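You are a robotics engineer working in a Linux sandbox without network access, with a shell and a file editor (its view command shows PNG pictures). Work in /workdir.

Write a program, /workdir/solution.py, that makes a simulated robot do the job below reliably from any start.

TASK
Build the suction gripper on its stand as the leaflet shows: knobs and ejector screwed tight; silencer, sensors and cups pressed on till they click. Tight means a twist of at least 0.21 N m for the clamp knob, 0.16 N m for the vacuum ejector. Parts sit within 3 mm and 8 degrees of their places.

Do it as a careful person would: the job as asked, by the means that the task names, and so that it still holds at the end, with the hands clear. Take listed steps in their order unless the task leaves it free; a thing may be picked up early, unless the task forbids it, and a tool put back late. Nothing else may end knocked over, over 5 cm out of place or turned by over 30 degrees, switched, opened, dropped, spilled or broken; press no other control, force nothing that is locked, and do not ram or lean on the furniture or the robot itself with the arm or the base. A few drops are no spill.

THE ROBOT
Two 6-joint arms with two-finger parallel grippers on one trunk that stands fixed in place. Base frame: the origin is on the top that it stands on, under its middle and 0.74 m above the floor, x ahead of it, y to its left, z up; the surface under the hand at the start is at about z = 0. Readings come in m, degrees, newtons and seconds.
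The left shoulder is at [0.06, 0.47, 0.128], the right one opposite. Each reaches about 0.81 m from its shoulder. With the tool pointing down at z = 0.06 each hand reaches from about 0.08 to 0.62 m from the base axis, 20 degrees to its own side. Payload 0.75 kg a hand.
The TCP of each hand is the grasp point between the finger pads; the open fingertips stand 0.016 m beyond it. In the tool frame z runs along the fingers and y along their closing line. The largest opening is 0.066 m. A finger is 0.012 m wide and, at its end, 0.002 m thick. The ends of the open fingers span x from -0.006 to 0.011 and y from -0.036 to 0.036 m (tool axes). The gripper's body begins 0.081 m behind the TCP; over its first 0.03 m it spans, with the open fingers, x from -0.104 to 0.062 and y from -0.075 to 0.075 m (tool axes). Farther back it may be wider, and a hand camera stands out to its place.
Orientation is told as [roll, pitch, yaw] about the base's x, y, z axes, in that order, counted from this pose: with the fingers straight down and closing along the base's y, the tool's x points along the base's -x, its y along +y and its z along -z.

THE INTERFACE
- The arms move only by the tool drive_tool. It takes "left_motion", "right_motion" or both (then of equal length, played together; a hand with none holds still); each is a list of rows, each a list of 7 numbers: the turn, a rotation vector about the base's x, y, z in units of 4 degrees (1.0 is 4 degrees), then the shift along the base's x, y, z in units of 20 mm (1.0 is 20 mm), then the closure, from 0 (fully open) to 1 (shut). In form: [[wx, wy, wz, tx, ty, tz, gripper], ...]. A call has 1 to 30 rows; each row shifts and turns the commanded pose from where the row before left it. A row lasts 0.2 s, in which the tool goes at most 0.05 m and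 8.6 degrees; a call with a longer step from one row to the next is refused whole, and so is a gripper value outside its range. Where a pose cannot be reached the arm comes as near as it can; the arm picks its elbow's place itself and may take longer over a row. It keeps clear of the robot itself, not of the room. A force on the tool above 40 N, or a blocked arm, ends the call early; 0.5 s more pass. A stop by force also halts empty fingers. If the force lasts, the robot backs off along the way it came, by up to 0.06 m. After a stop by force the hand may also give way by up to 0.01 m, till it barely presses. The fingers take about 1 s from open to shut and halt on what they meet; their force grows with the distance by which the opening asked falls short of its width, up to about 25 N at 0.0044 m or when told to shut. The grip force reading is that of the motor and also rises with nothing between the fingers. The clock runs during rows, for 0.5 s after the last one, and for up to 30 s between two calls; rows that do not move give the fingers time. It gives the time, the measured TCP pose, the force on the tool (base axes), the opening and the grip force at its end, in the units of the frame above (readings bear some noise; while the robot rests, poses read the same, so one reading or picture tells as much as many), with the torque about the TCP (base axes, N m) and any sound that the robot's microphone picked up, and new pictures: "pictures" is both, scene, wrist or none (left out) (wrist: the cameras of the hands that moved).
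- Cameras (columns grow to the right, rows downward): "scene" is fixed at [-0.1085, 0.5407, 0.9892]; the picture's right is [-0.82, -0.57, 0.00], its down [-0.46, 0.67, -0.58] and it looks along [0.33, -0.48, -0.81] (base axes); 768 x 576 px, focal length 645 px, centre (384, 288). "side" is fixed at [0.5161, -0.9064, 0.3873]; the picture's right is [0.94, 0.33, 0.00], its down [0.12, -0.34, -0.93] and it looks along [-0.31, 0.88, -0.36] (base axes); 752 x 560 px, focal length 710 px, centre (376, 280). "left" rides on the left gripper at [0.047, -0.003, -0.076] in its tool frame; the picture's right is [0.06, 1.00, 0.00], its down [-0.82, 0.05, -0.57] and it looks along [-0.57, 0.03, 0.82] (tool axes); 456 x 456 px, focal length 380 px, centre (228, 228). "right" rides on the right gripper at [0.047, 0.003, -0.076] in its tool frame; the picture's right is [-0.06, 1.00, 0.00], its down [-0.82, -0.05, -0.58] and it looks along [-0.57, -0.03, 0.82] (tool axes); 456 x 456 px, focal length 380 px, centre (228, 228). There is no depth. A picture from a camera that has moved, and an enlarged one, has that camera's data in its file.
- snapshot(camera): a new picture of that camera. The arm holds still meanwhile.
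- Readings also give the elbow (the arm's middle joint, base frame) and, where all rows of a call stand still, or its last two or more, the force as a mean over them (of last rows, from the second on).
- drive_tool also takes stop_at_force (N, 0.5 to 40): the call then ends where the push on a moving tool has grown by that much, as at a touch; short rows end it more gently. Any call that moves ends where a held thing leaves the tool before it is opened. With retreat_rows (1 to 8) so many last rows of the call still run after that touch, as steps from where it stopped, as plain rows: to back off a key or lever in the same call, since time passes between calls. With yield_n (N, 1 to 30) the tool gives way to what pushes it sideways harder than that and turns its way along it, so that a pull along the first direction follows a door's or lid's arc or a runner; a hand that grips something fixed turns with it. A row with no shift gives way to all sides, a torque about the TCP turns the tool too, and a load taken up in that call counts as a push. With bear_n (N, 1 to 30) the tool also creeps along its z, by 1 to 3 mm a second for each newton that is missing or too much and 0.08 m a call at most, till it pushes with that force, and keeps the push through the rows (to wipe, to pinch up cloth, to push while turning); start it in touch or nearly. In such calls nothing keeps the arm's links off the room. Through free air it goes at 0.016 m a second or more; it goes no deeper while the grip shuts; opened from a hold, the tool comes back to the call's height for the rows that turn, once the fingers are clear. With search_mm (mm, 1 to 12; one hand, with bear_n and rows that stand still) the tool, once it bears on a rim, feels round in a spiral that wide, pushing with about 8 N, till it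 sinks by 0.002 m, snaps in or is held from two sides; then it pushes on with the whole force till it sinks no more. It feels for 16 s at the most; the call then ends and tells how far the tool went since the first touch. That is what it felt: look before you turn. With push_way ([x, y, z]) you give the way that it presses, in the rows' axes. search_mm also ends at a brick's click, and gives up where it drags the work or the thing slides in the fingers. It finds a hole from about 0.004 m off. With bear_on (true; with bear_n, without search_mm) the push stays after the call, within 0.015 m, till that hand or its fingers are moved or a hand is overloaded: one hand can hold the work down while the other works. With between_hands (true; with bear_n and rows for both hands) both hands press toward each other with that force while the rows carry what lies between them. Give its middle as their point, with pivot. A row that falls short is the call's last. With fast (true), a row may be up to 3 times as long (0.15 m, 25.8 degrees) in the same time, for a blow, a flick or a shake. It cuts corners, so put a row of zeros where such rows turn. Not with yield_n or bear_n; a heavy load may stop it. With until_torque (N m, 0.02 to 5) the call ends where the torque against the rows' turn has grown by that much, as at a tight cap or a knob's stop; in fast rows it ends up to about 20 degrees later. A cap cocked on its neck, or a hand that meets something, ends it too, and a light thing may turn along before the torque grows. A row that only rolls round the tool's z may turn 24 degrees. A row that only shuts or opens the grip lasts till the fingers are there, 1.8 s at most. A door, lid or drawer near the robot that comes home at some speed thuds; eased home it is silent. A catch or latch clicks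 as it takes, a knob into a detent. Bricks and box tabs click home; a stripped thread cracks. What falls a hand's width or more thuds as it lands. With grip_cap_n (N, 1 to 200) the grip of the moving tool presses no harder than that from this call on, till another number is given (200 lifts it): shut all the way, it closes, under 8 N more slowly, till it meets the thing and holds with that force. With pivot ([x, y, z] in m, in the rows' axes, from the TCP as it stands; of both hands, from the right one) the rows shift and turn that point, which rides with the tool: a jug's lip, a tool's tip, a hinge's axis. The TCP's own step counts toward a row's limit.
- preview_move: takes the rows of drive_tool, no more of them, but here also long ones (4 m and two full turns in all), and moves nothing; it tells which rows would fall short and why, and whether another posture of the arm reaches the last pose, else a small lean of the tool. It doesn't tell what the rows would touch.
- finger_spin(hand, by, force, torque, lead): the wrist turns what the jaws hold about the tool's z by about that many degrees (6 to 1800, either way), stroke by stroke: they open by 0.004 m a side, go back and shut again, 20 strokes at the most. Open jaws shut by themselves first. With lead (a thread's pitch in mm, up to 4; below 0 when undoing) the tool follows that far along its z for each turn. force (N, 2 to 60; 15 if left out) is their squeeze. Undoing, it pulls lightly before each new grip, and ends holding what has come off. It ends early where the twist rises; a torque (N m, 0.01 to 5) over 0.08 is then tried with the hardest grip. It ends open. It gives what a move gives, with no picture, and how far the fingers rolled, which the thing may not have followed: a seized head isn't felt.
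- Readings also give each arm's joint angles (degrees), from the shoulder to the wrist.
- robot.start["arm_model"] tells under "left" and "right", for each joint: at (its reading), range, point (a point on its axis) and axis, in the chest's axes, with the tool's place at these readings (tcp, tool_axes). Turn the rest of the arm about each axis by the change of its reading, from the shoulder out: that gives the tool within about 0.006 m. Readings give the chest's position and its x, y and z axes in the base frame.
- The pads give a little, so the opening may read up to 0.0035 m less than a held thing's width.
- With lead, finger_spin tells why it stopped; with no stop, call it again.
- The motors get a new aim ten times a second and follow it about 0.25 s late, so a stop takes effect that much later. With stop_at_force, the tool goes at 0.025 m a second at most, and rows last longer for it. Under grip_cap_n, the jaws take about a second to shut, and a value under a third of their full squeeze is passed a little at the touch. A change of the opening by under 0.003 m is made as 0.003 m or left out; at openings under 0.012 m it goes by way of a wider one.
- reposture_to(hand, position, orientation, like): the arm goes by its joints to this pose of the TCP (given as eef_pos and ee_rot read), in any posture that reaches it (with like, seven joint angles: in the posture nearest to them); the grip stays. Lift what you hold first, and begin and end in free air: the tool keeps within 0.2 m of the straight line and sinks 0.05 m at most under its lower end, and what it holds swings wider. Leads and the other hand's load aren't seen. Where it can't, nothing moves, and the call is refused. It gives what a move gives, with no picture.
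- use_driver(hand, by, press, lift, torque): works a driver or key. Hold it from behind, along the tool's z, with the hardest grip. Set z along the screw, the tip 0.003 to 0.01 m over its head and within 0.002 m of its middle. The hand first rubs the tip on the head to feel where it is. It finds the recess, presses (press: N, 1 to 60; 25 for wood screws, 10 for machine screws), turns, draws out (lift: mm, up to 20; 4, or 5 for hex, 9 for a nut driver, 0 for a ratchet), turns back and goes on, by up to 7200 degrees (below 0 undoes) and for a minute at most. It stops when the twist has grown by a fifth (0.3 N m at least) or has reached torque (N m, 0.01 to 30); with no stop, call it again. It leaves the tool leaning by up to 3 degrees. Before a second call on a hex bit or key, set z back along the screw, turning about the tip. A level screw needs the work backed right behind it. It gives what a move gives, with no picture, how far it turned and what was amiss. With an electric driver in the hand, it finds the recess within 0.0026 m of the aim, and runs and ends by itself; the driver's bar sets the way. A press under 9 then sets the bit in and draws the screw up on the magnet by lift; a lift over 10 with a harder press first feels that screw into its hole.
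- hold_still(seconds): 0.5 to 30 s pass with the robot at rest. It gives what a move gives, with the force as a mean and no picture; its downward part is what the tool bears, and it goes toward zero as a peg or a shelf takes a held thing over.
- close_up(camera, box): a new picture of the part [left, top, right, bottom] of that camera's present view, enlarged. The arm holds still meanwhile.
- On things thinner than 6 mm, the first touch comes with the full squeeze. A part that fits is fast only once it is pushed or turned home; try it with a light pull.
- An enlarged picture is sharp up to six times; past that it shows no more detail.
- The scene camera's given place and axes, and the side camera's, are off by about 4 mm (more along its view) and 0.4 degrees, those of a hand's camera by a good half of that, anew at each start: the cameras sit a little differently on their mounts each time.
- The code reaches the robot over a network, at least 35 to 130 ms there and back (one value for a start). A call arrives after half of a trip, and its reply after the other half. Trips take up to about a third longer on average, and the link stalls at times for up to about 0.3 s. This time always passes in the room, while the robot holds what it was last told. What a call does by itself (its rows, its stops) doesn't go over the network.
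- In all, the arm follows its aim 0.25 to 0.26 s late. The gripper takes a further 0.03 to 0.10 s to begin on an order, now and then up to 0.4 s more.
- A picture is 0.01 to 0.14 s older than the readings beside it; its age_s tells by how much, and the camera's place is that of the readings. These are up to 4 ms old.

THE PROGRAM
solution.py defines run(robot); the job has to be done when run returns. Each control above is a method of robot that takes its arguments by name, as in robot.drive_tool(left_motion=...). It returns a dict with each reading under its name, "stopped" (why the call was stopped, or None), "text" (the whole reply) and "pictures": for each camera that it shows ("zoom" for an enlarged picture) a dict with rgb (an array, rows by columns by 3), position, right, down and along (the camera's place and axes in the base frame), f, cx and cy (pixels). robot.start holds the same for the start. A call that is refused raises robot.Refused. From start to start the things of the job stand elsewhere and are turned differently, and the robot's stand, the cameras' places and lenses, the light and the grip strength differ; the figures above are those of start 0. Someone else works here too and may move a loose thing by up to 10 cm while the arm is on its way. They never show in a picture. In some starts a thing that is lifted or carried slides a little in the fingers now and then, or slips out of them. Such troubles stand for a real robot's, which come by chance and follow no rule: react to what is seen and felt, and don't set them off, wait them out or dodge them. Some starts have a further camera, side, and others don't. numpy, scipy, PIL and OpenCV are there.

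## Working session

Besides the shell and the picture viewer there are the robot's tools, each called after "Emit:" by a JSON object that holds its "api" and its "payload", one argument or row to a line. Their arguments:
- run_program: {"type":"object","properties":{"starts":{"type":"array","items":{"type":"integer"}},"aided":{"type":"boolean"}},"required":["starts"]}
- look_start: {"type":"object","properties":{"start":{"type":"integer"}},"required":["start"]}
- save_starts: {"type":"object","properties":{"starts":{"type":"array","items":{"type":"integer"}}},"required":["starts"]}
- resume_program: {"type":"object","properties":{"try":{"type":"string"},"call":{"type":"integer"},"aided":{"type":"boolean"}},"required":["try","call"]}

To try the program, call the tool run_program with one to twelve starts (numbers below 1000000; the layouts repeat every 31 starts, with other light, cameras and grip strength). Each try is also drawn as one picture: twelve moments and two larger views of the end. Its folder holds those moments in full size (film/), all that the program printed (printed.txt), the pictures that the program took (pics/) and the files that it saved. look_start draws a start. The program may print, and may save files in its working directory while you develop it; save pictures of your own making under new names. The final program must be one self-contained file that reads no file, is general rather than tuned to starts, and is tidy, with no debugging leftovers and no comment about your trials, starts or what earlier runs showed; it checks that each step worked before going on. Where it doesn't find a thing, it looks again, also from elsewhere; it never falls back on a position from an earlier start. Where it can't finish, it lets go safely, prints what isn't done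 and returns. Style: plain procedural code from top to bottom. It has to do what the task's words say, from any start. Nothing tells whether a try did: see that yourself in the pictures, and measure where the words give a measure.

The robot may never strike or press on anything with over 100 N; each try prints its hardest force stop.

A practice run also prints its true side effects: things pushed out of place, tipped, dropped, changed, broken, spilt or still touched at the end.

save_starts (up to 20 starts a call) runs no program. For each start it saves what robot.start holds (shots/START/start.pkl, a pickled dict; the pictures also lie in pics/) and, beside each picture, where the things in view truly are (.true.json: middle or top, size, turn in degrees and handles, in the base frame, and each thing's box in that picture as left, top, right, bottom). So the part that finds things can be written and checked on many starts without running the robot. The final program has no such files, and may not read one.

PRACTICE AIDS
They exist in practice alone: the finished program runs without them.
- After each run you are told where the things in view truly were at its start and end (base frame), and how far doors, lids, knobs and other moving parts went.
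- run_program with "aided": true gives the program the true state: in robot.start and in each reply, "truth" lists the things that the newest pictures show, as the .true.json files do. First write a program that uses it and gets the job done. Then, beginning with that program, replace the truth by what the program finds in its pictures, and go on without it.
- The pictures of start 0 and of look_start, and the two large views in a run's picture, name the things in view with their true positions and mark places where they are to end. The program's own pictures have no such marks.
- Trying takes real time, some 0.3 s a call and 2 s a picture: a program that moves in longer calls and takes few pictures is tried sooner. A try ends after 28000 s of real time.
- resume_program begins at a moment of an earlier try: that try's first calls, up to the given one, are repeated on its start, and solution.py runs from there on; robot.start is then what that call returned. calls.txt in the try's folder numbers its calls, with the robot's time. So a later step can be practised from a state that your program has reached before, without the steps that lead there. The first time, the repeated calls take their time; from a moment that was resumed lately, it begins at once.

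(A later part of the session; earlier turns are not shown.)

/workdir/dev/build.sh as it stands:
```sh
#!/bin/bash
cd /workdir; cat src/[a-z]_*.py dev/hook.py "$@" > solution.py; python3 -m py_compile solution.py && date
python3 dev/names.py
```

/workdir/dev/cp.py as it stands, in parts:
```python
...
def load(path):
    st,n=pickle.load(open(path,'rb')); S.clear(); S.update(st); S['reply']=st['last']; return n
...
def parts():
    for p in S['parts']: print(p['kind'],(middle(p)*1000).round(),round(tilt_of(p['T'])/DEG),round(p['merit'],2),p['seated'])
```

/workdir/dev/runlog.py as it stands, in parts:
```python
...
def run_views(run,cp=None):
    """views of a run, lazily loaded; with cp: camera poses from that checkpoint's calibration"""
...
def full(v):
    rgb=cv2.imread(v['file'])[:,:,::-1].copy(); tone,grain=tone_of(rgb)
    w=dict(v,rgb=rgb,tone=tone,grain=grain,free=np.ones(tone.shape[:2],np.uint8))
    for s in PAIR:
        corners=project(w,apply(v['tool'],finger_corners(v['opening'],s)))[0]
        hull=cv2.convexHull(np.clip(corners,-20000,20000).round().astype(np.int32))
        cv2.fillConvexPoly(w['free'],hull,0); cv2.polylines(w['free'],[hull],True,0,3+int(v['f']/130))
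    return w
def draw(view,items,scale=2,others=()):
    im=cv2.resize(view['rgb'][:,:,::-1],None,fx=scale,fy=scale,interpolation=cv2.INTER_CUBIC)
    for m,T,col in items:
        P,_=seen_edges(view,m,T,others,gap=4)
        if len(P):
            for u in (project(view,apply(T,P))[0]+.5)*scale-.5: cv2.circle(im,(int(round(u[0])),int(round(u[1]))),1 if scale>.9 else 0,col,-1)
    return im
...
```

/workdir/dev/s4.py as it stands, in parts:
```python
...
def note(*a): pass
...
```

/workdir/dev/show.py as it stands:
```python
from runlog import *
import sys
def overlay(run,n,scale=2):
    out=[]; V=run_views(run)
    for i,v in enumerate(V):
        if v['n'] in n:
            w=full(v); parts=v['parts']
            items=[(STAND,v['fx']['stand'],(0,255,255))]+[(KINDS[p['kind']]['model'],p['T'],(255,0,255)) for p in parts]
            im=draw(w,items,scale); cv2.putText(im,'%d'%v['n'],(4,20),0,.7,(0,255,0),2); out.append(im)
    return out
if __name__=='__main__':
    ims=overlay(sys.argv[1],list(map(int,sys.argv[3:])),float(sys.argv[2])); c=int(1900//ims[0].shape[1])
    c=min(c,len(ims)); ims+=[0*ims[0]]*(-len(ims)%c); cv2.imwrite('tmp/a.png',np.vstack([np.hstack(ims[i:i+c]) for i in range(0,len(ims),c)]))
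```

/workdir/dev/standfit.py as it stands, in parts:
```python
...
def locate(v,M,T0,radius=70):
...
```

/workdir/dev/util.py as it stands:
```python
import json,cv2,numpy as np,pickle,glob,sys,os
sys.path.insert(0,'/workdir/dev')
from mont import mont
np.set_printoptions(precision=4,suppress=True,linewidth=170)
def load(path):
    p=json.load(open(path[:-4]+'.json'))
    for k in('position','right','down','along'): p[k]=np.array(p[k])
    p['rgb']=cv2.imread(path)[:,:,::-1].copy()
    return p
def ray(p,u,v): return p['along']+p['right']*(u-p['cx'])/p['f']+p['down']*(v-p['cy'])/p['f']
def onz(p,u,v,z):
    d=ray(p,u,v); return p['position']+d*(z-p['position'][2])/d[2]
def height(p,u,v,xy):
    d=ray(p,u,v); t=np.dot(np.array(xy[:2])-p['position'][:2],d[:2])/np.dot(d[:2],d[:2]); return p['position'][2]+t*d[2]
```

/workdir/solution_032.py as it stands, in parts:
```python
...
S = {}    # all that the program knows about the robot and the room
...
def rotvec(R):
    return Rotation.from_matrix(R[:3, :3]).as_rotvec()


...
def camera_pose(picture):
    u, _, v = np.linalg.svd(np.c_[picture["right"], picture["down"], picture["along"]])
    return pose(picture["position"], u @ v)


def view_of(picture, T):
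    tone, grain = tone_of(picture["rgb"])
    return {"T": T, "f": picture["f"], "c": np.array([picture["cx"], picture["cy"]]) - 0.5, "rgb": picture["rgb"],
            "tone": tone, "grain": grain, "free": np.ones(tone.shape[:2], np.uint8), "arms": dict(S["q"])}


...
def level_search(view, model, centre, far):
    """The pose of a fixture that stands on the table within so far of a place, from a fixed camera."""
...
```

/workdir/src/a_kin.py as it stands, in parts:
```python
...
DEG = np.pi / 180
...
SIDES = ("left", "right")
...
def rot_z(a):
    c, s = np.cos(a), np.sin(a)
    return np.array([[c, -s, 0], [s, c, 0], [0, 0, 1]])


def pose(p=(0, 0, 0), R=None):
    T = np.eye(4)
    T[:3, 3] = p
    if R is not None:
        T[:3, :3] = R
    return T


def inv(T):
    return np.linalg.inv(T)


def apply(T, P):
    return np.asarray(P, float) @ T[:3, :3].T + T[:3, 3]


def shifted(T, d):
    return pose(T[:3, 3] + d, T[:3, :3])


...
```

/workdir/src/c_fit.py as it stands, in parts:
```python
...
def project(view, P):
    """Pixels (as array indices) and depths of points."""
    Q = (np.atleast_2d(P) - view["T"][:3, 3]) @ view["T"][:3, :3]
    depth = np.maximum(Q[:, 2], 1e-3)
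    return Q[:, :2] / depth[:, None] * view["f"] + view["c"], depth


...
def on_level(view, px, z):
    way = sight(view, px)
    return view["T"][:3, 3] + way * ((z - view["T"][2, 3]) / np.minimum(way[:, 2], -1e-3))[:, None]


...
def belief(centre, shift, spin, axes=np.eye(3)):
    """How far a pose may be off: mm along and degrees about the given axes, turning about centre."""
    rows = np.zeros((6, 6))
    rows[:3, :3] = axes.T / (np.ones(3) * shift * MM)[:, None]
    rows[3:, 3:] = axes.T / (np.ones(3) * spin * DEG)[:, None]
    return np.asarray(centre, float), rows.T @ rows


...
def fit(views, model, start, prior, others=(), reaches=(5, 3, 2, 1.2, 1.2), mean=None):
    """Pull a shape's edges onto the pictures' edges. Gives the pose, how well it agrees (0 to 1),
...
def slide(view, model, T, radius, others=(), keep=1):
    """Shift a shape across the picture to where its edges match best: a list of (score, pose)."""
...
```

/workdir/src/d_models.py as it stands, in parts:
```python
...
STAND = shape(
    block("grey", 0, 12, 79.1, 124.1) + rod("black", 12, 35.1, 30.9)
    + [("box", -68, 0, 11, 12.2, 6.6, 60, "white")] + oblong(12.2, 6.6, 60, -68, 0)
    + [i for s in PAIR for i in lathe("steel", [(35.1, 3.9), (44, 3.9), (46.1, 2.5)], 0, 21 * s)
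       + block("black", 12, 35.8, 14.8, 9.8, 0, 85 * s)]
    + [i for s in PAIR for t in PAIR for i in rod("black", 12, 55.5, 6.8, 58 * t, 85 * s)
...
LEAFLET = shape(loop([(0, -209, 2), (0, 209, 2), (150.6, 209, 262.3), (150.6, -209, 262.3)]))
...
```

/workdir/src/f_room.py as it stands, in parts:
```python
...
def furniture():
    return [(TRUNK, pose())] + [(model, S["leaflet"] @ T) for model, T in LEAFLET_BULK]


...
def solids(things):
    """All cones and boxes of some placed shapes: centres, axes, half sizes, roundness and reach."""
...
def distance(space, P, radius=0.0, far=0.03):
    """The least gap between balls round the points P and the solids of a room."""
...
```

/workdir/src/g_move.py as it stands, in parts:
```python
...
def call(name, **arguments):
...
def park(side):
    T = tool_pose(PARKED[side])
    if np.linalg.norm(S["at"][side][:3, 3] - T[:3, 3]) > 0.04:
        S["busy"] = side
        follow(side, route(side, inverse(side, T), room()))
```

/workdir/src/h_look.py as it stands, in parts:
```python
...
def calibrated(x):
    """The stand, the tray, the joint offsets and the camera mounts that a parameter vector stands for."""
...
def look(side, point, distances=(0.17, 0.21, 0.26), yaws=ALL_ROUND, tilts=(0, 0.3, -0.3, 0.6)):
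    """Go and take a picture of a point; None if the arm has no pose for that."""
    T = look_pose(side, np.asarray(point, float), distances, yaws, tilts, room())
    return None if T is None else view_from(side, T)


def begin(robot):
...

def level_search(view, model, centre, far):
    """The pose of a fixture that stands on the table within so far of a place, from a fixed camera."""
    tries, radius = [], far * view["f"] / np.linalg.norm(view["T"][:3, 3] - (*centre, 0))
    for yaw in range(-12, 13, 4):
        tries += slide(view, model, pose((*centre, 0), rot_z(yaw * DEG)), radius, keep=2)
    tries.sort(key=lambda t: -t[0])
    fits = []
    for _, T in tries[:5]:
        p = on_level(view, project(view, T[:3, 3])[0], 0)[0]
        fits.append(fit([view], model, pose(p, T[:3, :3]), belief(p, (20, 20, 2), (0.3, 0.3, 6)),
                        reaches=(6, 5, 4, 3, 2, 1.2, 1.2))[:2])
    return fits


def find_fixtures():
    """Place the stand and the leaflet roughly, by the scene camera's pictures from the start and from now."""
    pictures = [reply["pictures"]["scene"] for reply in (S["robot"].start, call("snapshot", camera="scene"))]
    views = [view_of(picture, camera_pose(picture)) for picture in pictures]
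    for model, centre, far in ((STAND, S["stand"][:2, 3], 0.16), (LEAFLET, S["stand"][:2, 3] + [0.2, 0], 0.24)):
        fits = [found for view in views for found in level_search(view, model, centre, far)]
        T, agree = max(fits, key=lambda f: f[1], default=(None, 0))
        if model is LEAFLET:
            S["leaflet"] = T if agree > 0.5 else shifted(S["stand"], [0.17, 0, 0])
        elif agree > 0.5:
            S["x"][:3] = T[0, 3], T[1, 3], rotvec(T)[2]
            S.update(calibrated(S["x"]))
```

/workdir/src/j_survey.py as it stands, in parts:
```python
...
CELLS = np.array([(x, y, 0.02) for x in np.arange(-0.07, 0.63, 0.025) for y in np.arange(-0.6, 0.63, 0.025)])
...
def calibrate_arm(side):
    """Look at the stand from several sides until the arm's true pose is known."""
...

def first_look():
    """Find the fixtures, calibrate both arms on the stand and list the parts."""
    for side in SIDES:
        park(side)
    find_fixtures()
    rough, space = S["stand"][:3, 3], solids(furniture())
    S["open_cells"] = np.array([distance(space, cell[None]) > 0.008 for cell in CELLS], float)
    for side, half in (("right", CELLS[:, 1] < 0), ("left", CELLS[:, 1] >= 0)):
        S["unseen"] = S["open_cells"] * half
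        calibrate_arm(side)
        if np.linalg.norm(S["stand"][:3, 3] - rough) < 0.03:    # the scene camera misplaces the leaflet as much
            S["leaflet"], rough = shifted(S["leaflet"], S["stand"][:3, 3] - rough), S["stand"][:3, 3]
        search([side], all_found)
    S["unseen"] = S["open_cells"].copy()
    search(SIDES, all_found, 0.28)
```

```bash
cd /workdir && grep -n "note(" src/*.py | cut -c1-170; cat > dev/fx.py <<'EOF'
import sys, glob, json, numpy as np, importlib.util
from PIL import Image
spec = importlib.util.spec_from_file_location('sol', '/workdir/solution_032.py'); M = importlib.util.module_from_spec(spec); spec.loader.exec_module(M)
for r in sorted(sum([glob.glob('/workdir/runs/%s_start*' % a) for a in sys.argv[1:]], [])):
    fs = sorted(glob.glob(r + '/pics/*_scene.png'))[:2]
    views = []
    for f in fs:
        p = json.load(open(f[:-4] + '.json')); p['rgb'] = np.array(Image.open(f).convert('RGB'))
        M.S['q'] = {}
        views.append(M.view_of(p, M.camera_pose(p)))
    stand = np.array([0.3, 0.0]); out = []
    for model, far in ((M.STAND, 0.16), (M.LEAFLET, 0.24)):
        centre = stand if model is M.STAND else stand + [0.2, 0]
        per = [max(M.level_search(v, model, centre, far), key=lambda f: f[1], default=(None, 0)) for v in views]
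        T, a = max(per, key=lambda f: f[1])
        out.append(([round(float(p[1]), 2) for p in per], (T[:2, 3] - (0 if model is M.STAND else stand)).round(3).tolist(), round(M.rotvec(T)[2] / M.DEG, 1)))
        if model is M.STAND and a > 0.5: stand = T[:2, 3]
    print(r[-12:], out)
EOF
python3 dev/fx.py 026 031 032
```

```text
src/g_move.py:282:        note('press', force, np.array(S["reply"].get(side + "_mean force", [0])), (apply(S["at"][side], point) - begin) * 1000, S["snaps"] - snaps)
src/l_pick.py:39:    note('examine', kind, middle(part) * 1000, tilt_of(part["T"]) / DEG, 'merit', best["merit"], 'agree', fits[0][1], fits[1][1], 'moved', (middle(part) 
src/l_pick.py:83:    note('feel', part["kind"], 'agree', agree, 'shift', slip[:3] * 1000, 'turn', slip[3:] / DEG)
src/l_pick.py:99:    note('grasp miss', miss(side, grasp) * 1000, S["reply"][side + "_force"])
src/l_pick.py:101:    note('gripped', opening(side) * 1000, S["reply"][side + "_grasp_force"], miss(side, grasp) * 1000)
src/l_pick.py:152:    note('closer', agree, (T[:3, 3] - part["T"][:3, 3]) * 1000, showing(closer, kind, T, others))
src/l_pick.py:210:    note('down', miss(side, goal) * 1000, S["reply"][side + "_force"])
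src/m_seat.py:34:    note('seat', agree, count, ((found @ inv(T) @ seat)[:3, 3] - seat[:3, 3]) * 1000, rotvec(found @ inv(T)) / DEG)
src/m_seat.py:107:        note('at', height * 1000, apply(inv(seat), part["T"][:3, 3]) * 1000, tilt_of(inv(seat) @ part["T"]) / DEG, bearing(side))
src/m_seat.py:135:            note('lower', height * 1000, apply(inv(seat), part["T"][:3, 3]) * 1000, np.array(S["reply"][side + "_force"]))
src/m_seat.py:167:            note('wobbled', apply(inv(seat), part["T"][:3, 3]) * 1000)
src/m_seat.py:174:            note('seen', attempt, *(1000 * np.array(off_seat(part, seat))), tilt_of(inv(seat) @ part["T"]) / DEG, opening(side))
src/m_seat.py:185:    note('q5', S["q"][side][5] / DEG)
src/m_seat.py:187:    note('tighten', S["q"][side][5] / DEG, stopped, opening(side) * 1000, twist(side))
src/m_seat.py:193:            note('more', S["q"][side][5] / DEG, opening(side) * 1000, twist(side))
src/m_seat.py:206:            note('roll', by / DEG, height * 1000, apply(inv(seat), part["T"][:3, 3]) * 1000, opening(side) * 1000, twist(side))
src/m_seat.py:209:        note('back', apply(inv(seat), part["T"][:3, 3]) * 1000)
src/m_seat.py:266:    note('measure', kind, agree, colour, apply(inv(seat), T[:3, 3]) * 1000, rotvec(inv(seat) @ T) / DEG)
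src/m_seat.py:330:    note('touch', side, 180 - round(tilt_of(T) / DEG), miss(side, T, tip) * 1000, np.array(S["reply"][side + "_force"]))
src/n_main.py:27:    note('plan', plan["part"]["kind"], plan['side'], round(plan['hold'][0] / DEG), plan['hold'][2], round(plan['cost'], 2), 'spot' in plan and plan['spot
src/n_main.py:123:                note('GONE')
src/n_main.py:131:            note('TROUBLE', trouble)
026_start158 [([0.79, 0.66], [0.323, 0.053], np.float64(-0.0)), ([0.69, 0.79], [0.221, -0.01], np.float64(-1.8))]
026_start161 [([0.84, 0.84], [0.262, 0.017], np.float64(0.2)), ([0.99, 0.99], [0.224, 0.037], np.float64(0.4))]
026_start164 [([0.87, 0.87], [0.325, -0.04], np.float64(-0.2)), ([0.94, 0.95], [0.19, -0.009], np.float64(3.0))]
026_start173 [([0.87, 0.87], [0.308, -0.034], np.float64(-0.0)), ([0.98, 0.99], [0.217, 0.016], np.float64(-1.3))]
026_start174 [([0.85, 0.85], [0.32, -0.032], np.float64(0.1)), ([0.99, 0.99], [0.207, -0.008], np.float64(-1.9))]
026_start176 [([0.42, 0.84], [0.322, -0.044], np.float64(-0.1)), ([0.7, 0.75], [0.174, -0.013], np.float64(-6.5))]
026_start178 [([0.9, 0.84], [0.315, -0.037], np.float64(-0.1)), ([0.98, 0.98], [0.193, -0.012], np.float64(1.6))]
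026_start181 [([0.84, 0.84], [0.228, 0.068], np.float64(0.2)), ([0.59, 0.65], [0.219, 0.018], np.float64(5.2))]
026_start182 [([0.64, 0.57], [0.276, 0.087], np.float64(-0.4)), ([0.67, 0.66], [0.231, 0.011], np.float64(2.6))]
026_start183 [([0.8, 0.85], [0.326, 0.057], np.float64(-0.1)), ([0.99, 0.99], [0.212, -0.037], np.float64(-0.4))]
026_start184 [([0.83, 0.89], [0.308, -0.03], np.float64(0.3)), ([0.93, 0.86], [0.192, -0.036], np.float64(1.1))]
026_start185 [([0.84, 0.84], [0.263, 0.07], np.float64(0.0)), ([0.97, 0.98], [0.206, -0.002], np.float64(-1.8))]
031_start188 [([0.79, 0.82], [0.282, 0.005], np.float64(-0.0)), ([0.69, 0.67], [0.183, -0.032], np.float64(-1.5))]
031_start191 [([0.88, 0.88], [0.32, -0.031], np.float64(-0.1)), ([0.99, 0.99], [0.216, 0.094], np.float64(-2.2))]
031_start193 [([0.77, 0.58], [0.328, 0.059], np.float64(0.2)), ([0.66, 0.64], [0.182, 0.012], np.float64(6.3))]
031_start195 [([0.87, 0.88], [0.323, -0.035], np.float64(0.2)), ([0.87, 0.98], [0.186, -0.01], np.float64(3.8))]
031_start197 [([0.87, 0.87], [0.322, 0.055], np.float64(-0.1)), ([0.99, 0.99], [0.218, 0.03], np.float64(-2.6))]
031_start198 [([0.88, 0.88], [0.323, -0.038], np.float64(0.0)), ([0.99, 0.99], [0.21, 0.072], np.float64(-4.7))]
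031_start200 [([0.73, 0.84], [0.326, 0.052], np.float64(-0.1)), ([0.9, 0.9], [0.184, 0.046], np.float64(-2.5))]
031_start201 [([0.88, 0.89], [0.319, 0.115], np.float64(0.3)), ([0.66, 0.96], [0.224, 0.027], np.float64(-1.0))]
031_start203 [([0.86, 0.86], [0.228, 0.116], np.float64(0.3)), ([0.78, 0.84], [0.202, -0.052], np.float64(-2.7))]
031_start207 [([0.85, 0.85], [0.325, -0.048], np.float64(0.1)), ([0.88, 0.89], [0.171, -0.016], np.float64(-4.4))]
031_start210 [([0.91, 0.91], [0.309, 0.066], np.float64(0.3)), ([0.72, 0.99], [0.218, -0.016], np.float64(2.7))]
031_start211 [([0.81, 0.81], [0.263, 0.115], np.float64(0.3)), ([0.59, 0.77], [0.233, -0.057], np.float64(-0.0))]
032_start217 [([0.87, 0.87], [0.278, 0.017], np.float64(-0.1)), ([0.99, 0.99], [0.193, -0.017], np.float64(-1.0))]
032_start218 [([0.59, 0.59], [0.331, -0.048], np.float64(-0.1)), ([0.83, 0.77], [0.186, 0.029], np.float64(-1.2))]
032_start220 [([0.86, 0.28], [0.317, 0.062], np.float64(-0.3)), ([0.97, 0.97], [0.218, -0.017], np.float64(-2.6))]
032_start221 [([0.88, 0.88], [0.273, 0.106], np.float64(0.2)), ([0.63, 0.87], [0.233, -0.015], np.float64(1.1))]
032_start223 [([0.86, 0.86], [0.272, 0.012], np.float64(0.3)), ([0.69, 0.99], [0.225, 0.035], np.float64(-0.2))]
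032_start225 [([0.91, 0.9], [0.31, -0.036], np.float64(0.2)), ([0.93, 1.0], [0.203, 0.021], np.float64(-2.8))]
032_start227 [([0.88, 0.88], [0.313, 0.019], np.float64(0.3)), ([0.84, 0.84], [0.198, 0.093], np.float64(-0.2))]
032_start230 [([0.78, 0.85], [0.275, 0.052], np.float64(-0.0)), ([0.88, 0.97], [0.225, -0.077], np.float64(1.1))]
032_start233 [([0.89, 0.89], [0.265, 0.114], np.float64(0.1)), ([0.63, 0.86], [0.203, 0.02], np.float64(5.4))]
032_start235 [([0.85, 0.86], [0.326, -0.044], np.float64(-0.4)), ([0.78, 0.78], [0.223, 0.016], np.float64(-1.3))]
032_start236 [([0.9, 0.9], [0.313, -0.032], np.float64(-0.1)), ([0.99, 0.99], [0.208, -0.009], np.float64(-2.1))]
032_start237 [([0.86, 0.88], [0.309, 0.042], np.float64(-0.2)), ([0.88, 0.99], [0.214, -0.045], np.float64(2.4))]
```

```bash
cd /workdir && grep -ln "def find_fixtures" src/*.py; grep -ln "def first_look" src/*.py; python3 - <<'EOF'
import re, glob
def sub(path, a, b):
    s = open(path).read(); assert s.count(a) == 1, (path, a[:40], s.count(a)); open(path, 'w').write(s.replace(a, b))
f1 = [f for f in glob.glob('src/*.py') if 'def find_fixtures' in open(f).read()][0]
s = open(f1).read()
i = s.index('def level_search')
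s = s[:i] + '''def locate(views, model, centre, far):
    """The pose of a fixture that stands on the table within so far of a place; None if no view shows it."""
    fits = []
    for view in views:
        radius = far * view["f"] / np.linalg.norm(view["T"][:3, 3] - (*centre, 0))
        tries = [found for yaw in range(-12, 13, 4)
                 for found in slide(view, model, pose((*centre, 0), rot_z(yaw * DEG)), radius, keep=2)]
        for _, T in sorted(tries, key=lambda t: -t[0])[:5]:
            p = on_level(view, project(view, T[:3, 3])[0], 0)[0]
            fits.append(fit([view], model, pose(p, T[:3, :3]), belief(p, (20, 20, 2), (0.3, 0.3, 6)),
                            reaches=(6, 5, 4, 3, 2, 1.2, 1.2)))
    T, agree, *_ = max((f for f in fits if f[2] > 60), key=lambda f: f[1], default=(None, 0))
    return T if agree > 0.5 else None


def find_fixtures():
    """Place the stand and the leaflet roughly, by the scene camera's pictures from the start and from now.
    False if the leaflet does not show: till it is seen, the arms then keep off the bench behind the stand."""
    pictures = [reply["pictures"]["scene"] for reply in (S["robot"].start, call("snapshot", camera="scene"))]
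    views = [view_of(picture, camera_pose(picture)) for picture in pictures]
    stand = locate(views, STAND, S["stand"][:2, 3], 0.16)
    if stand is not None:
        S["x"][:3] = stand[0, 3], stand[1, 3], rotvec(stand)[2]
        S.update(calibrated(S["x"]))
    leaflet = locate(views, LEAFLET, S["stand"][:2, 3] + [0.2, 0], 0.24)
    S["leaflet"] = shifted(S["stand"], [0.17, 0, 0]) if leaflet is None else leaflet
    return leaflet is not None


def look_for_leaflet(side):
    """Look for the leaflet with a hand's camera. True if it is found."""
    for aside in (0, 0.08, -0.08):
        point = apply(S["stand"], (0.27, aside, 0.12))
        view = look(side, point, (0.5, 0.45, 0.4), np.arange(-45, 46, 15) * DEG, (0.5, 0.7, 0.3))
        leaflet = view and locate([view], LEAFLET, S["stand"][:2, 3] + [0.2, aside], 0.14)
        if leaflet is not None:
            S["leaflet"] = leaflet
            return True
    return False

'''
open(f1, 'w').write(s)
f2 = [f for f in glob.glob('src/*.py') if 'def first_look' in open(f).read()][0]
s = open(f2).read()
i = s.index('def first_look')
s = s[:i] + '''def open_cells():
    space = solids(furniture())
    return np.array([distance(space, cell[None]) > 0.008 for cell in CELLS], float)


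def first_look():
    """Find the fixtures, calibrate both arms on the stand and list the parts."""
    for side in SIDES:
        park(side)
    leaflet_seen, rough = find_fixtures(), S["stand"][:3, 3]
    for side, half in (("right", CELLS[:, 1] < 0), ("left", CELLS[:, 1] >= 0)):
        S["open_cells"] = open_cells()
        S["unseen"] = S["open_cells"] * half
        calibrate_arm(side)
        if np.linalg.norm(S["stand"][:3, 3] - rough) < 0.03:    # the scene camera misplaces the leaflet as much
            S["leaflet"], rough = shifted(S["leaflet"], S["stand"][:3, 3] - rough), S["stand"][:3, 3]
        leaflet_seen = leaflet_seen or look_for_leaflet(side)
        search([side], all_found)
    S["open_cells"] = open_cells()
    S["unseen"] = open_cells()
    search(SIDES, all_found, 0.28)

'''
open(f2, 'w').write(s)
sub('src/n_main.py', "                note('GONE')\n", "                note('GONE')\n                print(\"Mishap: the %s did not stay on its seat\" % kind)\n")
sub('src/n_main.py', "            note('TROUBLE', trouble)\n", "            note('TROUBLE', trouble)\n            print(\"Mishap:\", trouble)\n")
EOF
diff src_bak_032/n_main.py src/n_main.py; sed -i 's/leaflet_seen, rough = find_fixtures(), S\["stand"\]\[:3, 3\]/leaflet_seen = find_fixtures()\n    rough = S["stand"][:3, 3]/' src/j_*.py; grep -n "leaflet_seen" -A1 src/*.py
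cat > dev/leaf.py <<'EOF'
_ff=find_fixtures
def find_fixtures():
    _ff(); S['scene_leaflet']=S['leaflet']; S['scene_stand']=S['stand']
    S["leaflet"] = shifted(S["stand"], [0.17, 0, 0])
    return False
_lf=look_for_leaflet
def look_for_leaflet(side):
    t=time.process_time(); n=_N[0]
    ok=_lf(side)
    print(side, ok, 'calls',_N[0]-n, 'cpu %.1f'%(time.process_time()-t), ((S['leaflet'][:3,3]-S['scene_leaflet'][:3,3]-S['stand'][:3,3]+S['scene_stand'][:3,3])*1000).round(), (rotvec(S['leaflet']@inv(S['scene_leaflet']))/DEG).round(1))
    if side=='left': raise KeyError
    S["leaflet"] = shifted(S["stand"], [0.17, 0, 0])
    return False
def search(*a): pass
def run(robot):
    begin(robot)
    try: first_look()
    except KeyError: pass
EOF
bash dev/build.sh dev/leaf.py
```

```text
src/h_look.py
src/j_survey.py
123a124
>                 print("Mishap: the %s did not stay on its seat" % kind)
131a133
>             print("Mishap:", trouble)
src/j_survey.py:90:    leaflet_seen = find_fixtures()
src/j_survey.py-91-    rough = S["stand"][:3, 3]
--
src/j_survey.py:98:        leaflet_seen = leaflet_seen or look_for_leaflet(side)
src/j_survey.py-99-        search([side], all_found)
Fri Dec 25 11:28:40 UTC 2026
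```

Emit:
{"api": "run_program", "payload": {
  "starts": [158,182,188,193,198,227]
}}

```text
start 158: the program ran to its end; ended at 59 s after 19 calls; force stops 0; side effects: none; picture: runs/033_start158/film.png
truly, at the start (base frame, m): tool spine middle [0.099, 0.212, 0.023], turned -16.0 degrees; cross arm middle [0.178, 0.358, 0.025], turned 166.0 degrees; stem spring middle [0.346, 0.098, 0.025], turned -11.0 degrees; stem spring middle [0.317, -0.006, 0.025], turned 144.0 degrees; cross arm middle [0.371, 0.289, 0.025], turned -176.0 degrees; stem spring middle [0.433, -0.366, 0.013], turned -85.0 degrees; stem spring middle [0.216, -0.168, 0.013], turned 66.0 degrees; clamp knob middle [0.456, 0.169, 0.01], turned 64.0 degrees; pan sensor middle [0.159, -0.029, 0.008], turned -56.0 degrees; suction cup middle [0.192, -0.238, 0.012], turned 46.0 degrees; suction cup middle [0.383, -0.425, 0.012], turned 62.0 degrees; clamp knob middle [0.484, 0.258, 0.01], turned 6.0 degrees; pan sensor middle [0.439, -0.219, 0.008], turned -119.0 degrees; suction cup middle [0.162, -0.165, 0.012], turned -154.0 degrees; suction cup middle [0.224, -0.355, 0.012], turned 175.0 degrees; vacuum ejector middle [0.472, 0.108, 0.014], turned -37.0 degrees
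truly, at the end (base frame, m): tool spine middle [0.099, 0.212, 0.023], turned -16.0 degrees; cross arm middle [0.178, 0.358, 0.025], turned 166.0 degrees; stem spring middle [0.346, 0.098, 0.025], turned -11.0 degrees; stem spring middle [0.317, -0.006, 0.025], turned 144.0 degrees; cross arm middle [0.371, 0.289, 0.025], turned -176.0 degrees; stem spring middle [0.433, -0.366, 0.013], turned -85.0 degrees; stem spring middle [0.216, -0.168, 0.013], turned 66.0 degrees; clamp knob middle [0.456, 0.169, 0.01], turned 64.0 degrees; pan sensor middle [0.159, -0.029, 0.008], turned -56.0 degrees; suction cup middle [0.192, -0.238, 0.012], turned 46.0 degrees; suction cup middle [0.383, -0.425, 0.012], turned 62.0 degrees; clamp knob middle [0.484, 0.258, 0.01], turned 6.0 degrees; pan sensor middle [0.439, -0.219, 0.008], turned -119.0 degrees; suction cup middle [0.162, -0.165, 0.012], turned -154.0 degrees; suction cup middle [0.224, -0.355, 0.012], turned 175.0 degrees; vacuum ejector middle [0.472, 0.108, 0.014], turned -37.0 degrees
right True calls 1 cpu 0.1 [-1. -6.  6.] [ 0.4 -0.2 -0. ]
left True calls 1 cpu 0.1 [-2. -2.  5.] [-0.3 -0.1 -0.7]

start 182: the program ran to its end; ended at 57 s after 19 calls; force stops 0; side effects: none; picture: runs/033_start182/film.png
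truly, at the start (base frame, m): tool spine middle [0.32, 0.304, 0.023], turned 168.0 degrees; cross arm middle [0.105, 0.231, 0.025], turned 112.0 degrees; stem spring middle [0.272, -0.237, 0.027], turned -81.0 degrees; stem spring middle [0.156, -0.329, 0.013], turned -143.0 degrees; cross arm middle [0.07, 0.32, 0.025], turned -90.0 degrees; stem spring middle [0.393, -0.361, 0.013], turned 45.0 degrees; stem spring middle [0.455, -0.145, 0.013], turned -130.0 degrees; clamp knob middle [0.371, 0.221, 0.01], turned -175.0 degrees; pan sensor middle [0.42, 0.081, 0.008], turned -96.0 degrees; suction cup middle [0.305, -0.188, 0.026], turned -164.0 degrees; suction cup middle [0.436, -0.3, 0.012], turned -29.0 degrees; clamp knob middle [0.22, 0.47, 0.01], turned 34.0 degrees; pan sensor middle [0.109, -0.306, 0.008], turned -89.0 degrees; suction cup middle [0.256, -0.369, 0.012], turned -77.0 degrees; suction cup middle [0.229, -0.057, 0.02], turned 161.0 degrees; vacuum ejector middle [0.429, 0.18, 0.014], turned 72.0 degrees
truly, at the end (base frame, m): tool spine middle [0.32, 0.304, 0.023], turned 168.0 degrees; cross arm middle [0.105, 0.231, 0.025], turned 112.0 degrees; stem spring middle [0.272, -0.237, 0.027], turned -81.0 degrees; stem spring middle [0.156, -0.329, 0.013], turned -143.0 degrees; cross arm middle [0.07, 0.32, 0.025], turned -90.0 degrees; stem spring middle [0.393, -0.361, 0.013], turned 45.0 degrees; stem spring middle [0.455, -0.145, 0.013], turned -130.0 degrees; clamp knob middle [0.371, 0.221, 0.01], turned -175.0 degrees; pan sensor middle [0.42, 0.081, 0.008], turned -96.0 degrees; suction cup middle [0.305, -0.188, 0.026], turned -164.0 degrees; suction cup middle [0.436, -0.3, 0.012], turned -29.0 degrees; clamp knob middle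 [0.22, 0.47, 0.01], turned 34.0 degrees; pan sensor middle [0.109, -0.306, 0.008], turned -89.0 degrees; suction cup middle [0.256, -0.369, 0.012], turned -77.0 degrees; suction cup middle [0.229, -0.057, 0.02], turned 161.0 degrees; vacuum ejector middle [0.429, 0.18, 0.014], turned 72.0 degrees
right True calls 1 cpu 0.1 [-17.  -0.   4.] [ 0.1 -0.2 -2.3]
left True calls 1 cpu 0.1 [-17.   1.   4.] [-0.7 -0.2 -2.7]

start 188: the program ran to its end; ended at 66 s after 22 calls; force stops 0; side effects: none; picture: runs/033_start188/film.png
truly, at the start (base frame, m): tool spine middle [0.403, 0.414, 0.023], turned -171.0 degrees; cross arm middle [0.068, 0.257, 0.025], turned -167.0 degrees; stem spring middle [0.389, -0.282, 0.013], turned -76.0 degrees; stem spring middle [0.191, -0.465, 0.013], turned -31.0 degrees; cross arm middle [0.234, 0.198, 0.025], turned -97.0 degrees; stem spring middle [0.294, -0.143, 0.008], turned -166.0 degrees; stem spring middle [0.175, -0.129, 0.013], turned -71.0 degrees; clamp knob middle [0.359, 0.174, 0.01], turned -146.0 degrees; pan sensor middle [0.353, -0.124, 0.008], turned -59.0 degrees; suction cup middle [0.257, 0.059, 0.024], turned 114.0 degrees; suction cup middle [0.457, -0.316, 0.012], turned -25.0 degrees; clamp knob middle [0.332, 0.318, 0.01], turned -168.0 degrees; pan sensor middle [0.382, -0.04, 0.008], turned 33.0 degrees; suction cup middle [0.301, -0.464, 0.012], turned -28.0 degrees; suction cup middle [0.296, -0.235, 0.026], turned -6.0 degrees; vacuum ejector middle [0.148, -0.008, 0.014], turned 160.0 degrees
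truly, at the end (base frame, m): tool spine middle [0.403, 0.414, 0.023], turned -171.0 degrees; cross arm middle [0.068, 0.257, 0.025], turned -167.0 degrees; stem spring middle [0.389, -0.282, 0.013], turned -76.0 degrees; stem spring middle [0.191, -0.465, 0.013], turned -31.0 degrees; cross arm middle [0.234, 0.198, 0.025], turned -97.0 degrees; stem spring middle [0.294, -0.143, 0.008], turned -166.0 degrees; stem spring middle [0.175, -0.129, 0.013], turned -71.0 degrees; clamp knob middle [0.359, 0.174, 0.01], turned -146.0 degrees; pan sensor middle [0.353, -0.124, 0.008], turned -59.0 degrees; suction cup middle [0.257, 0.059, 0.024], turned 114.0 degrees; suction cup middle [0.457, -0.316, 0.012], turned -25.0 degrees; clamp knob middle [0.332, 0.318, 0.01], turned -168.0 degrees; pan sensor middle [0.382, -0.04, 0.008], turned 33.0 degrees; suction cup middle [0.301, -0.464, 0.012], turned -28.0 degrees; suction cup middle [0.296, -0.235, 0.026], turned -6.0 degrees; vacuum ejector middle [0.148, -0.008, 0.014], turned 160.0 degrees
right True calls 1 cpu 0.1 [-5. 18.  0.] [ 0.1 -0.1 -0.8]
left True calls 1 cpu 0.1 [-9. 12.  3.] [-0.3 -0.1 -0.3]

start 193: the program ran to its end; ended at 58 s after 19 calls; force stops 0; side effects: none; picture: runs/033_start193/film.png
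truly, at the start (base frame, m): tool spine middle [0.225, 0.241, 0.023], turned -173.0 degrees; cross arm middle [0.545, 0.351, 0.025], turned 91.0 degrees; stem spring middle [0.163, -0.082, 0.013], turned -147.0 degrees; stem spring middle [0.282, -0.202, 0.027], turned 60.0 degrees; cross arm middle [0.402, 0.429, 0.025], turned -1.0 degrees; stem spring middle [0.203, -0.149, 0.013], turned 92.0 degrees; stem spring middle [0.31, -0.102, 0.013], turned 71.0 degrees; clamp knob middle [0.314, 0.517, 0.01], turned 6.0 degrees; pan sensor middle [0.38, -0.107, 0.008], turned 174.0 degrees; suction cup middle [0.295, -0.418, 0.012], turned 51.0 degrees; suction cup middle [0.439, -0.166, 0.013], turned -172.0 degrees; clamp knob middle [0.155, 0.107, 0.01], turned 136.0 degrees; pan sensor middle [0.195, -0.305, 0.008], turned 134.0 degrees; suction cup middle [0.188, -0.028, 0.012], turned 77.0 degrees; suction cup middle [0.322, -0.255, 0.026], turned -70.0 degrees; vacuum ejector middle [0.266, 0.08, 0.026], turned 21.0 degrees
truly, at the end (base frame, m): tool spine middle [0.225, 0.241, 0.023], turned -173.0 degrees; cross arm middle [0.545, 0.351, 0.025], turned 91.0 degrees; stem spring middle [0.163, -0.082, 0.013], turned -147.0 degrees; stem spring middle [0.282, -0.202, 0.027], turned 60.0 degrees; cross arm middle [0.402, 0.429, 0.025], turned -1.0 degrees; stem spring middle [0.203, -0.149, 0.013], turned 92.0 degrees; stem spring middle [0.31, -0.102, 0.013], turned 71.0 degrees; clamp knob middle [0.314, 0.517, 0.01], turned 6.0 degrees; pan sensor middle [0.38, -0.107, 0.008], turned 174.0 degrees; suction cup middle [0.295, -0.418, 0.012], turned 51.0 degrees; suction cup middle [0.439, -0.166, 0.013], turned -172.0 degrees; clamp knob middle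 [0.155, 0.107, 0.01], turned 136.0 degrees; pan sensor middle [0.195, -0.305, 0.008], turned 134.0 degrees; suction cup middle [0.188, -0.028, 0.012], turned 77.0 degrees; suction cup middle [0.322, -0.255, 0.026], turned -70.0 degrees; vacuum ejector middle [0.266, 0.08, 0.026], turned 21.0 degrees
right True calls 1 cpu 0.1 [-2.  4.  2.] [ 0.2 -0.3  2.2]
left True calls 1 cpu 0.1 [ 4. -6. -3.] [-0.2 -0.1  0.1]

start 198: the program ran to its end; ended at 61 s after 22 calls; force stops 0; side effects: none; picture: runs/033_start198/film.png
truly, at the start (base frame, m): tool spine middle [0.123, 0.277, 0.023], turned -42.0 degrees; cross arm middle [0.418, 0.16, 0.025], turned -109.0 degrees; stem spring middle [0.177, -0.457, 0.013], turned 130.0 degrees; stem spring middle [0.206, -0.193, 0.013], turned 135.0 degrees; cross arm middle [0.43, 0.388, 0.025], turned -168.0 degrees; stem spring middle [0.445, -0.329, 0.013], turned 130.0 degrees; stem spring middle [0.166, -0.392, 0.013], turned 146.0 degrees; clamp knob middle [0.195, 0.104, 0.01], turned 102.0 degrees; pan sensor middle [0.312, -0.19, 0.008], turned -131.0 degrees; suction cup middle [0.284, -0.294, 0.026], turned 94.0 degrees; suction cup middle [0.359, -0.071, 0.024], turned 89.0 degrees; clamp knob middle [0.456, 0.266, 0.01], turned 86.0 degrees; pan sensor middle [0.485, -0.318, 0.008], turned 119.0 degrees; suction cup middle [0.165, -0.339, 0.012], turned 98.0 degrees; suction cup middle [0.206, -0.277, 0.012], turned -49.0 degrees; vacuum ejector middle [0.351, -0.257, 0.028], turned -15.0 degrees
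truly, at the end (base frame, m): tool spine middle [0.123, 0.277, 0.023], turned -42.0 degrees; cross arm middle [0.418, 0.16, 0.025], turned -109.0 degrees; stem spring middle [0.177, -0.457, 0.013], turned 130.0 degrees; stem spring middle [0.206, -0.193, 0.013], turned 135.0 degrees; cross arm middle [0.43, 0.388, 0.025], turned -168.0 degrees; stem spring middle [0.445, -0.329, 0.013], turned 130.0 degrees; stem spring middle [0.166, -0.392, 0.013], turned 146.0 degrees; clamp knob middle [0.195, 0.104, 0.01], turned 102.0 degrees; pan sensor middle [0.312, -0.19, 0.008], turned -131.0 degrees; suction cup middle [0.284, -0.294, 0.026], turned 94.0 degrees; suction cup middle [0.359, -0.071, 0.024], turned 89.0 degrees; clamp knob middle [0.456, 0.266, 0.01], turned 86.0 degrees; pan sensor middle [0.485, -0.318, 0.008], turned 119.0 degrees; suction cup middle [0.165, -0.339, 0.012], turned 98.0 degrees; suction cup middle [0.206, -0.277, 0.012], turned -49.0 degrees; vacuum ejector middle [0.351, -0.257, 0.028], turned -15.0 degrees
right True calls 1 cpu 0.1 [ -7. -88.   5.] [0.2 0.3 0.4]
left True calls 1 cpu 0.1 [0. 1. 5.] [0.  0.2 0.3]

start 227: the program ran to its end; ended at 63 s after 22 calls; force stops 0; side effects: none; picture: runs/033_start227/film.png
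truly, at the start (base frame, m): tool spine middle [0.136, 0.125, 0.023], turned 56.0 degrees; cross arm middle [0.397, 0.335, 0.025], turned 2.0 degrees; stem spring middle [0.317, -0.214, 0.027], turned 150.0 degrees; stem spring middle [0.17, -0.148, 0.013], turned 90.0 degrees; cross arm middle [0.334, 0.219, 0.025], turned -92.0 degrees; stem spring middle [0.381, -0.225, 0.027], turned 78.0 degrees; stem spring middle [0.273, -0.426, 0.013], turned 107.0 degrees; clamp knob middle [0.332, 0.398, 0.01], turned -98.0 degrees; pan sensor middle [0.544, -0.334, 0.008], turned 154.0 degrees; suction cup middle [0.457, 0.008, 0.012], turned 28.0 degrees; suction cup middle [0.341, -0.361, 0.026], turned 85.0 degrees; clamp knob middle [0.372, 0.492, 0.01], turned 8.0 degrees; pan sensor middle [0.451, -0.105, 0.008], turned -133.0 degrees; suction cup middle [0.282, -0.034, 0.024], turned 146.0 degrees; suction cup middle [0.484, -0.242, 0.012], turned 56.0 degrees; vacuum ejector middle [0.404, -0.446, 0.014], turned -174.0 degrees
truly, at the end (base frame, m): tool spine middle [0.136, 0.125, 0.023], turned 56.0 degrees; cross arm middle [0.397, 0.335, 0.025], turned 2.0 degrees; stem spring middle [0.317, -0.214, 0.027], turned 150.0 degrees; stem spring middle [0.17, -0.148, 0.013], turned 90.0 degrees; cross arm middle [0.334, 0.219, 0.025], turned -92.0 degrees; stem spring middle [0.381, -0.225, 0.027], turned 78.0 degrees; stem spring middle [0.273, -0.426, 0.013], turned 107.0 degrees; clamp knob middle [0.332, 0.398, 0.01], turned -98.0 degrees; pan sensor middle [0.544, -0.334, 0.008], turned 154.0 degrees; suction cup middle [0.457, 0.008, 0.012], turned 28.0 degrees; suction cup middle [0.341, -0.361, 0.026], turned 85.0 degrees; clamp knob middle [0.372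, 0.492, 0.01], turned 8.0 degrees; pan sensor middle [0.451, -0.105, 0.008], turned -133.0 degrees; suction cup middle [0.282, -0.034, 0.024], turned 146.0 degrees; suction cup middle [0.484, -0.242, 0.012], turned 56.0 degrees; vacuum ejector middle [0.404, -0.446, 0.014], turned -174.0 degrees
right True calls 1 cpu 0.1 [  -3. -108.    3.] [-0.1 -0.2 -0.1]
left True calls 1 cpu 0.1 [-1. -7.  3.] [-0.2 -0.3 -1.5]
```

```bash
cd /workdir && cat dev/runlog.py | head -40; ls runs/033_start227/pics | head -60 | tr '\n' ' '; python3 dev/show.py runs/033_start227 0.9 12 13 21 22 2>&1 | tail -3
```

```text
import time
from util import *
for _f in sorted(glob.glob('/workdir/src/[a-y]_*.py')): exec(open(_f).read())
def entries(run):
    out=[]
    with open(run+'/log.pkl','rb') as f:
        while True:
            try: out.append(pickle.load(f))
            except Exception: break
    return out
def pic_index(run):
    out=[]
    for j in sorted(glob.glob(run+'/pics/*.json')):
        if j.endswith('.true.json'): continue
        p=json.load(open(j)); out.append((j[:-5]+'.png',np.array(p['position']),p['f'],p['cx'],p['cy']))
    return out
def run_views(run,cp=None):
    """views of a run, lazily loaded; with cp: camera poses from that checkpoint's calibration"""
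    idx=pic_index(run); out=[]; used=set()
    st=pickle.load(open(cp,'rb'))[0] if cp else None
    for e in entries(run):
        if e[0]!='view': continue
        _,n,v,op,pos,parts,fx=e
        c=[i for i in idx if abs(i[2]-v['f'])<.01 and abs(i[3]-.5-v['c'][0])<.01 and abs(i[4]-.5-v['c'][1])<.01 and np.linalg.norm(i[1]-pos)<2e-4 and i[0] not in used]
        if not c: continue
        used.add(c[0][0]); v=dict(v,n=n,file=c[0][0],opening=op,parts=parts,fx=fx)
        if st: v['tool']=forward(v['side'],v['q']+st['offsets'][v['side']]); v['T']=v['tool']@st['mount'][v['side']]
        out.append(v)
    return out
def full(v):
    rgb=cv2.imread(v['file'])[:,:,::-1].copy(); tone,grain=tone_of(rgb)
    w=dict(v,rgb=rgb,tone=tone,grain=grain,free=np.ones(tone.shape[:2],np.uint8))
    for s in PAIR:
        corners=project(w,apply(v['tool'],finger_corners(v['opening'],s)))[0]
        hull=cv2.convexHull(np.clip(corners,-20000,20000).round().astype(np.int32))
        cv2.fillConvexPoly(w['free'],hull,0); cv2.polylines(w['free'],[hull],True,0,3+int(v['f']/130))
    return w
def draw(view,items,scale=2,others=()):
    im=cv2.resize(view['rgb'][:,:,::-1],None,fx=scale,fy=scale,interpolation=cv2.INTER_CUBIC)
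    for m,T,col in items:
000_left.json 000_left.png 000_right.json 000_right.png 000_scene.json 000_scene.png 000_side.json 000_side.png 004_scene.json 004_scene.png 005_right.json 005_right.png 006_right.json 006_right.png 008_right.json 008_right.png 009_right.json 009_right.png 011_right.json 011_right.png 012_right.json 012_right.png 014_right.json 014_right.png 015_right.json 015_right.png 016_right.json 016_right.png 019_left.json 019_left.png 021_left.json 021_left.png 022_left.json 022_left.png 024_left.json 024_left.png 025_left.json 025_left.png 027_left.json 027_left.png 028_left.json 028_left.png 030_left.json 030_left.png 031_left.json 031_left.png 
```

```bash
cd /workdir/dev && cat > lf2.py <<'EOF'
from runlog import *
ims=[]
for run in sorted(glob.glob('/workdir/runs/033_*')):
    vs=run_views(run)
    for side in SIDES:
        v=[v for v in vs if v['side']==side][-1]; w=full(v); st=v['fx']['stand']
        for far in (0.14,0.24):
            centre=st[:2,3]+[0.2,0]
            fits=[]
            radius = far * w["f"] / np.linalg.norm(w["T"][:3, 3] - (*centre, 0))
            tries = [f for yaw in range(-12, 13, 4) for f in slide(w, LEAFLET, pose((*centre, 0), rot_z(yaw * DEG)), radius, keep=2)]
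            for _, T in sorted(tries, key=lambda t: -t[0])[:5]:
                p = on_level(w, project(w, T[:3, 3])[0], 0)[0]
                fits.append(fit([w], LEAFLET, pose(p, T[:3, :3]), belief(p, (20, 20, 2), (0.3, 0.3, 6)), reaches=(6, 5, 4, 3, 2, 1.2, 1.2)))
            T,a,n,H=max(fits,key=lambda f:f[1])
            print(run[-3:],side,far,round(a,2),n,((T[:2,3]-st[:2,3])*1000).round(),(np.sqrt(np.diag(np.linalg.inv(H)))[:2]*1000).round(2))
        ims.append(cv2.resize(draw(w,[(LEAFLET,T,(0,0,255))],1),(400,400)))
cv2.imwrite('/workdir/tmp/a.png',np.vstack([np.hstack(ims[i:i+4]) for i in range(0,12,4)]))
EOF
python3 lf2.py
```

```text
158 left 0.14 0.99 149 [219. -12.] [0.48 0.41]
158 left 0.24 0.99 149 [219. -12.] [0.48 0.41]
158 right 0.14 0.98 129 [220. -16.] [0.71 0.48]
158 right 0.24 0.98 129 [220. -16.] [0.71 0.48]
182 left 0.14 0.99 132 [213.  12.] [0.63 0.45]
182 left 0.24 0.99 132 [213.  12.] [0.63 0.45]
182 right 0.14 0.99 147 [214.  10.] [0.5  0.43]
182 right 0.24 0.99 147 [214.  10.] [0.5  0.43]
188 left 0.14 0.98 134 [174. -20.] [0.57 0.47]
188 left 0.24 0.98 134 [174. -20.] [0.57 0.47]
188 right 0.14 0.91 131 [178. -13.] [0.88 0.5 ]
188 right 0.24 0.91 131 [178. -13.] [0.88 0.5 ]
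193 left 0.14 0.96 137 [186.   6.] [0.71 0.46]
193 left 0.24 0.96 137 [186.   6.] [0.71 0.46]
193 right 0.14 0.98 131 [180.  17.] [0.69 0.39]
193 right 0.24 0.98 131 [180.  17.] [0.69 0.39]
198 left 0.14 1.0 102 [210.  73.] [1.11 1.05]
198 left 0.24 1.0 102 [210.  73.] [1.11 1.05]
198 right 0.14 0.67 128 [203. -16.] [0.62 1.94]
198 right 0.24 0.67 128 [203. -16.] [0.62 1.94]
227 left 0.14 0.99 98 [197.  86.] [1.2  1.08]
227 left 0.24 0.99 98 [197.  86.] [1.2  1.08]
227 right 0.14 0.82 131 [194. -15.] [0.65 1.4 ]
227 right 0.24 0.82 131 [194. -15.] [0.65 1.4 ]
```

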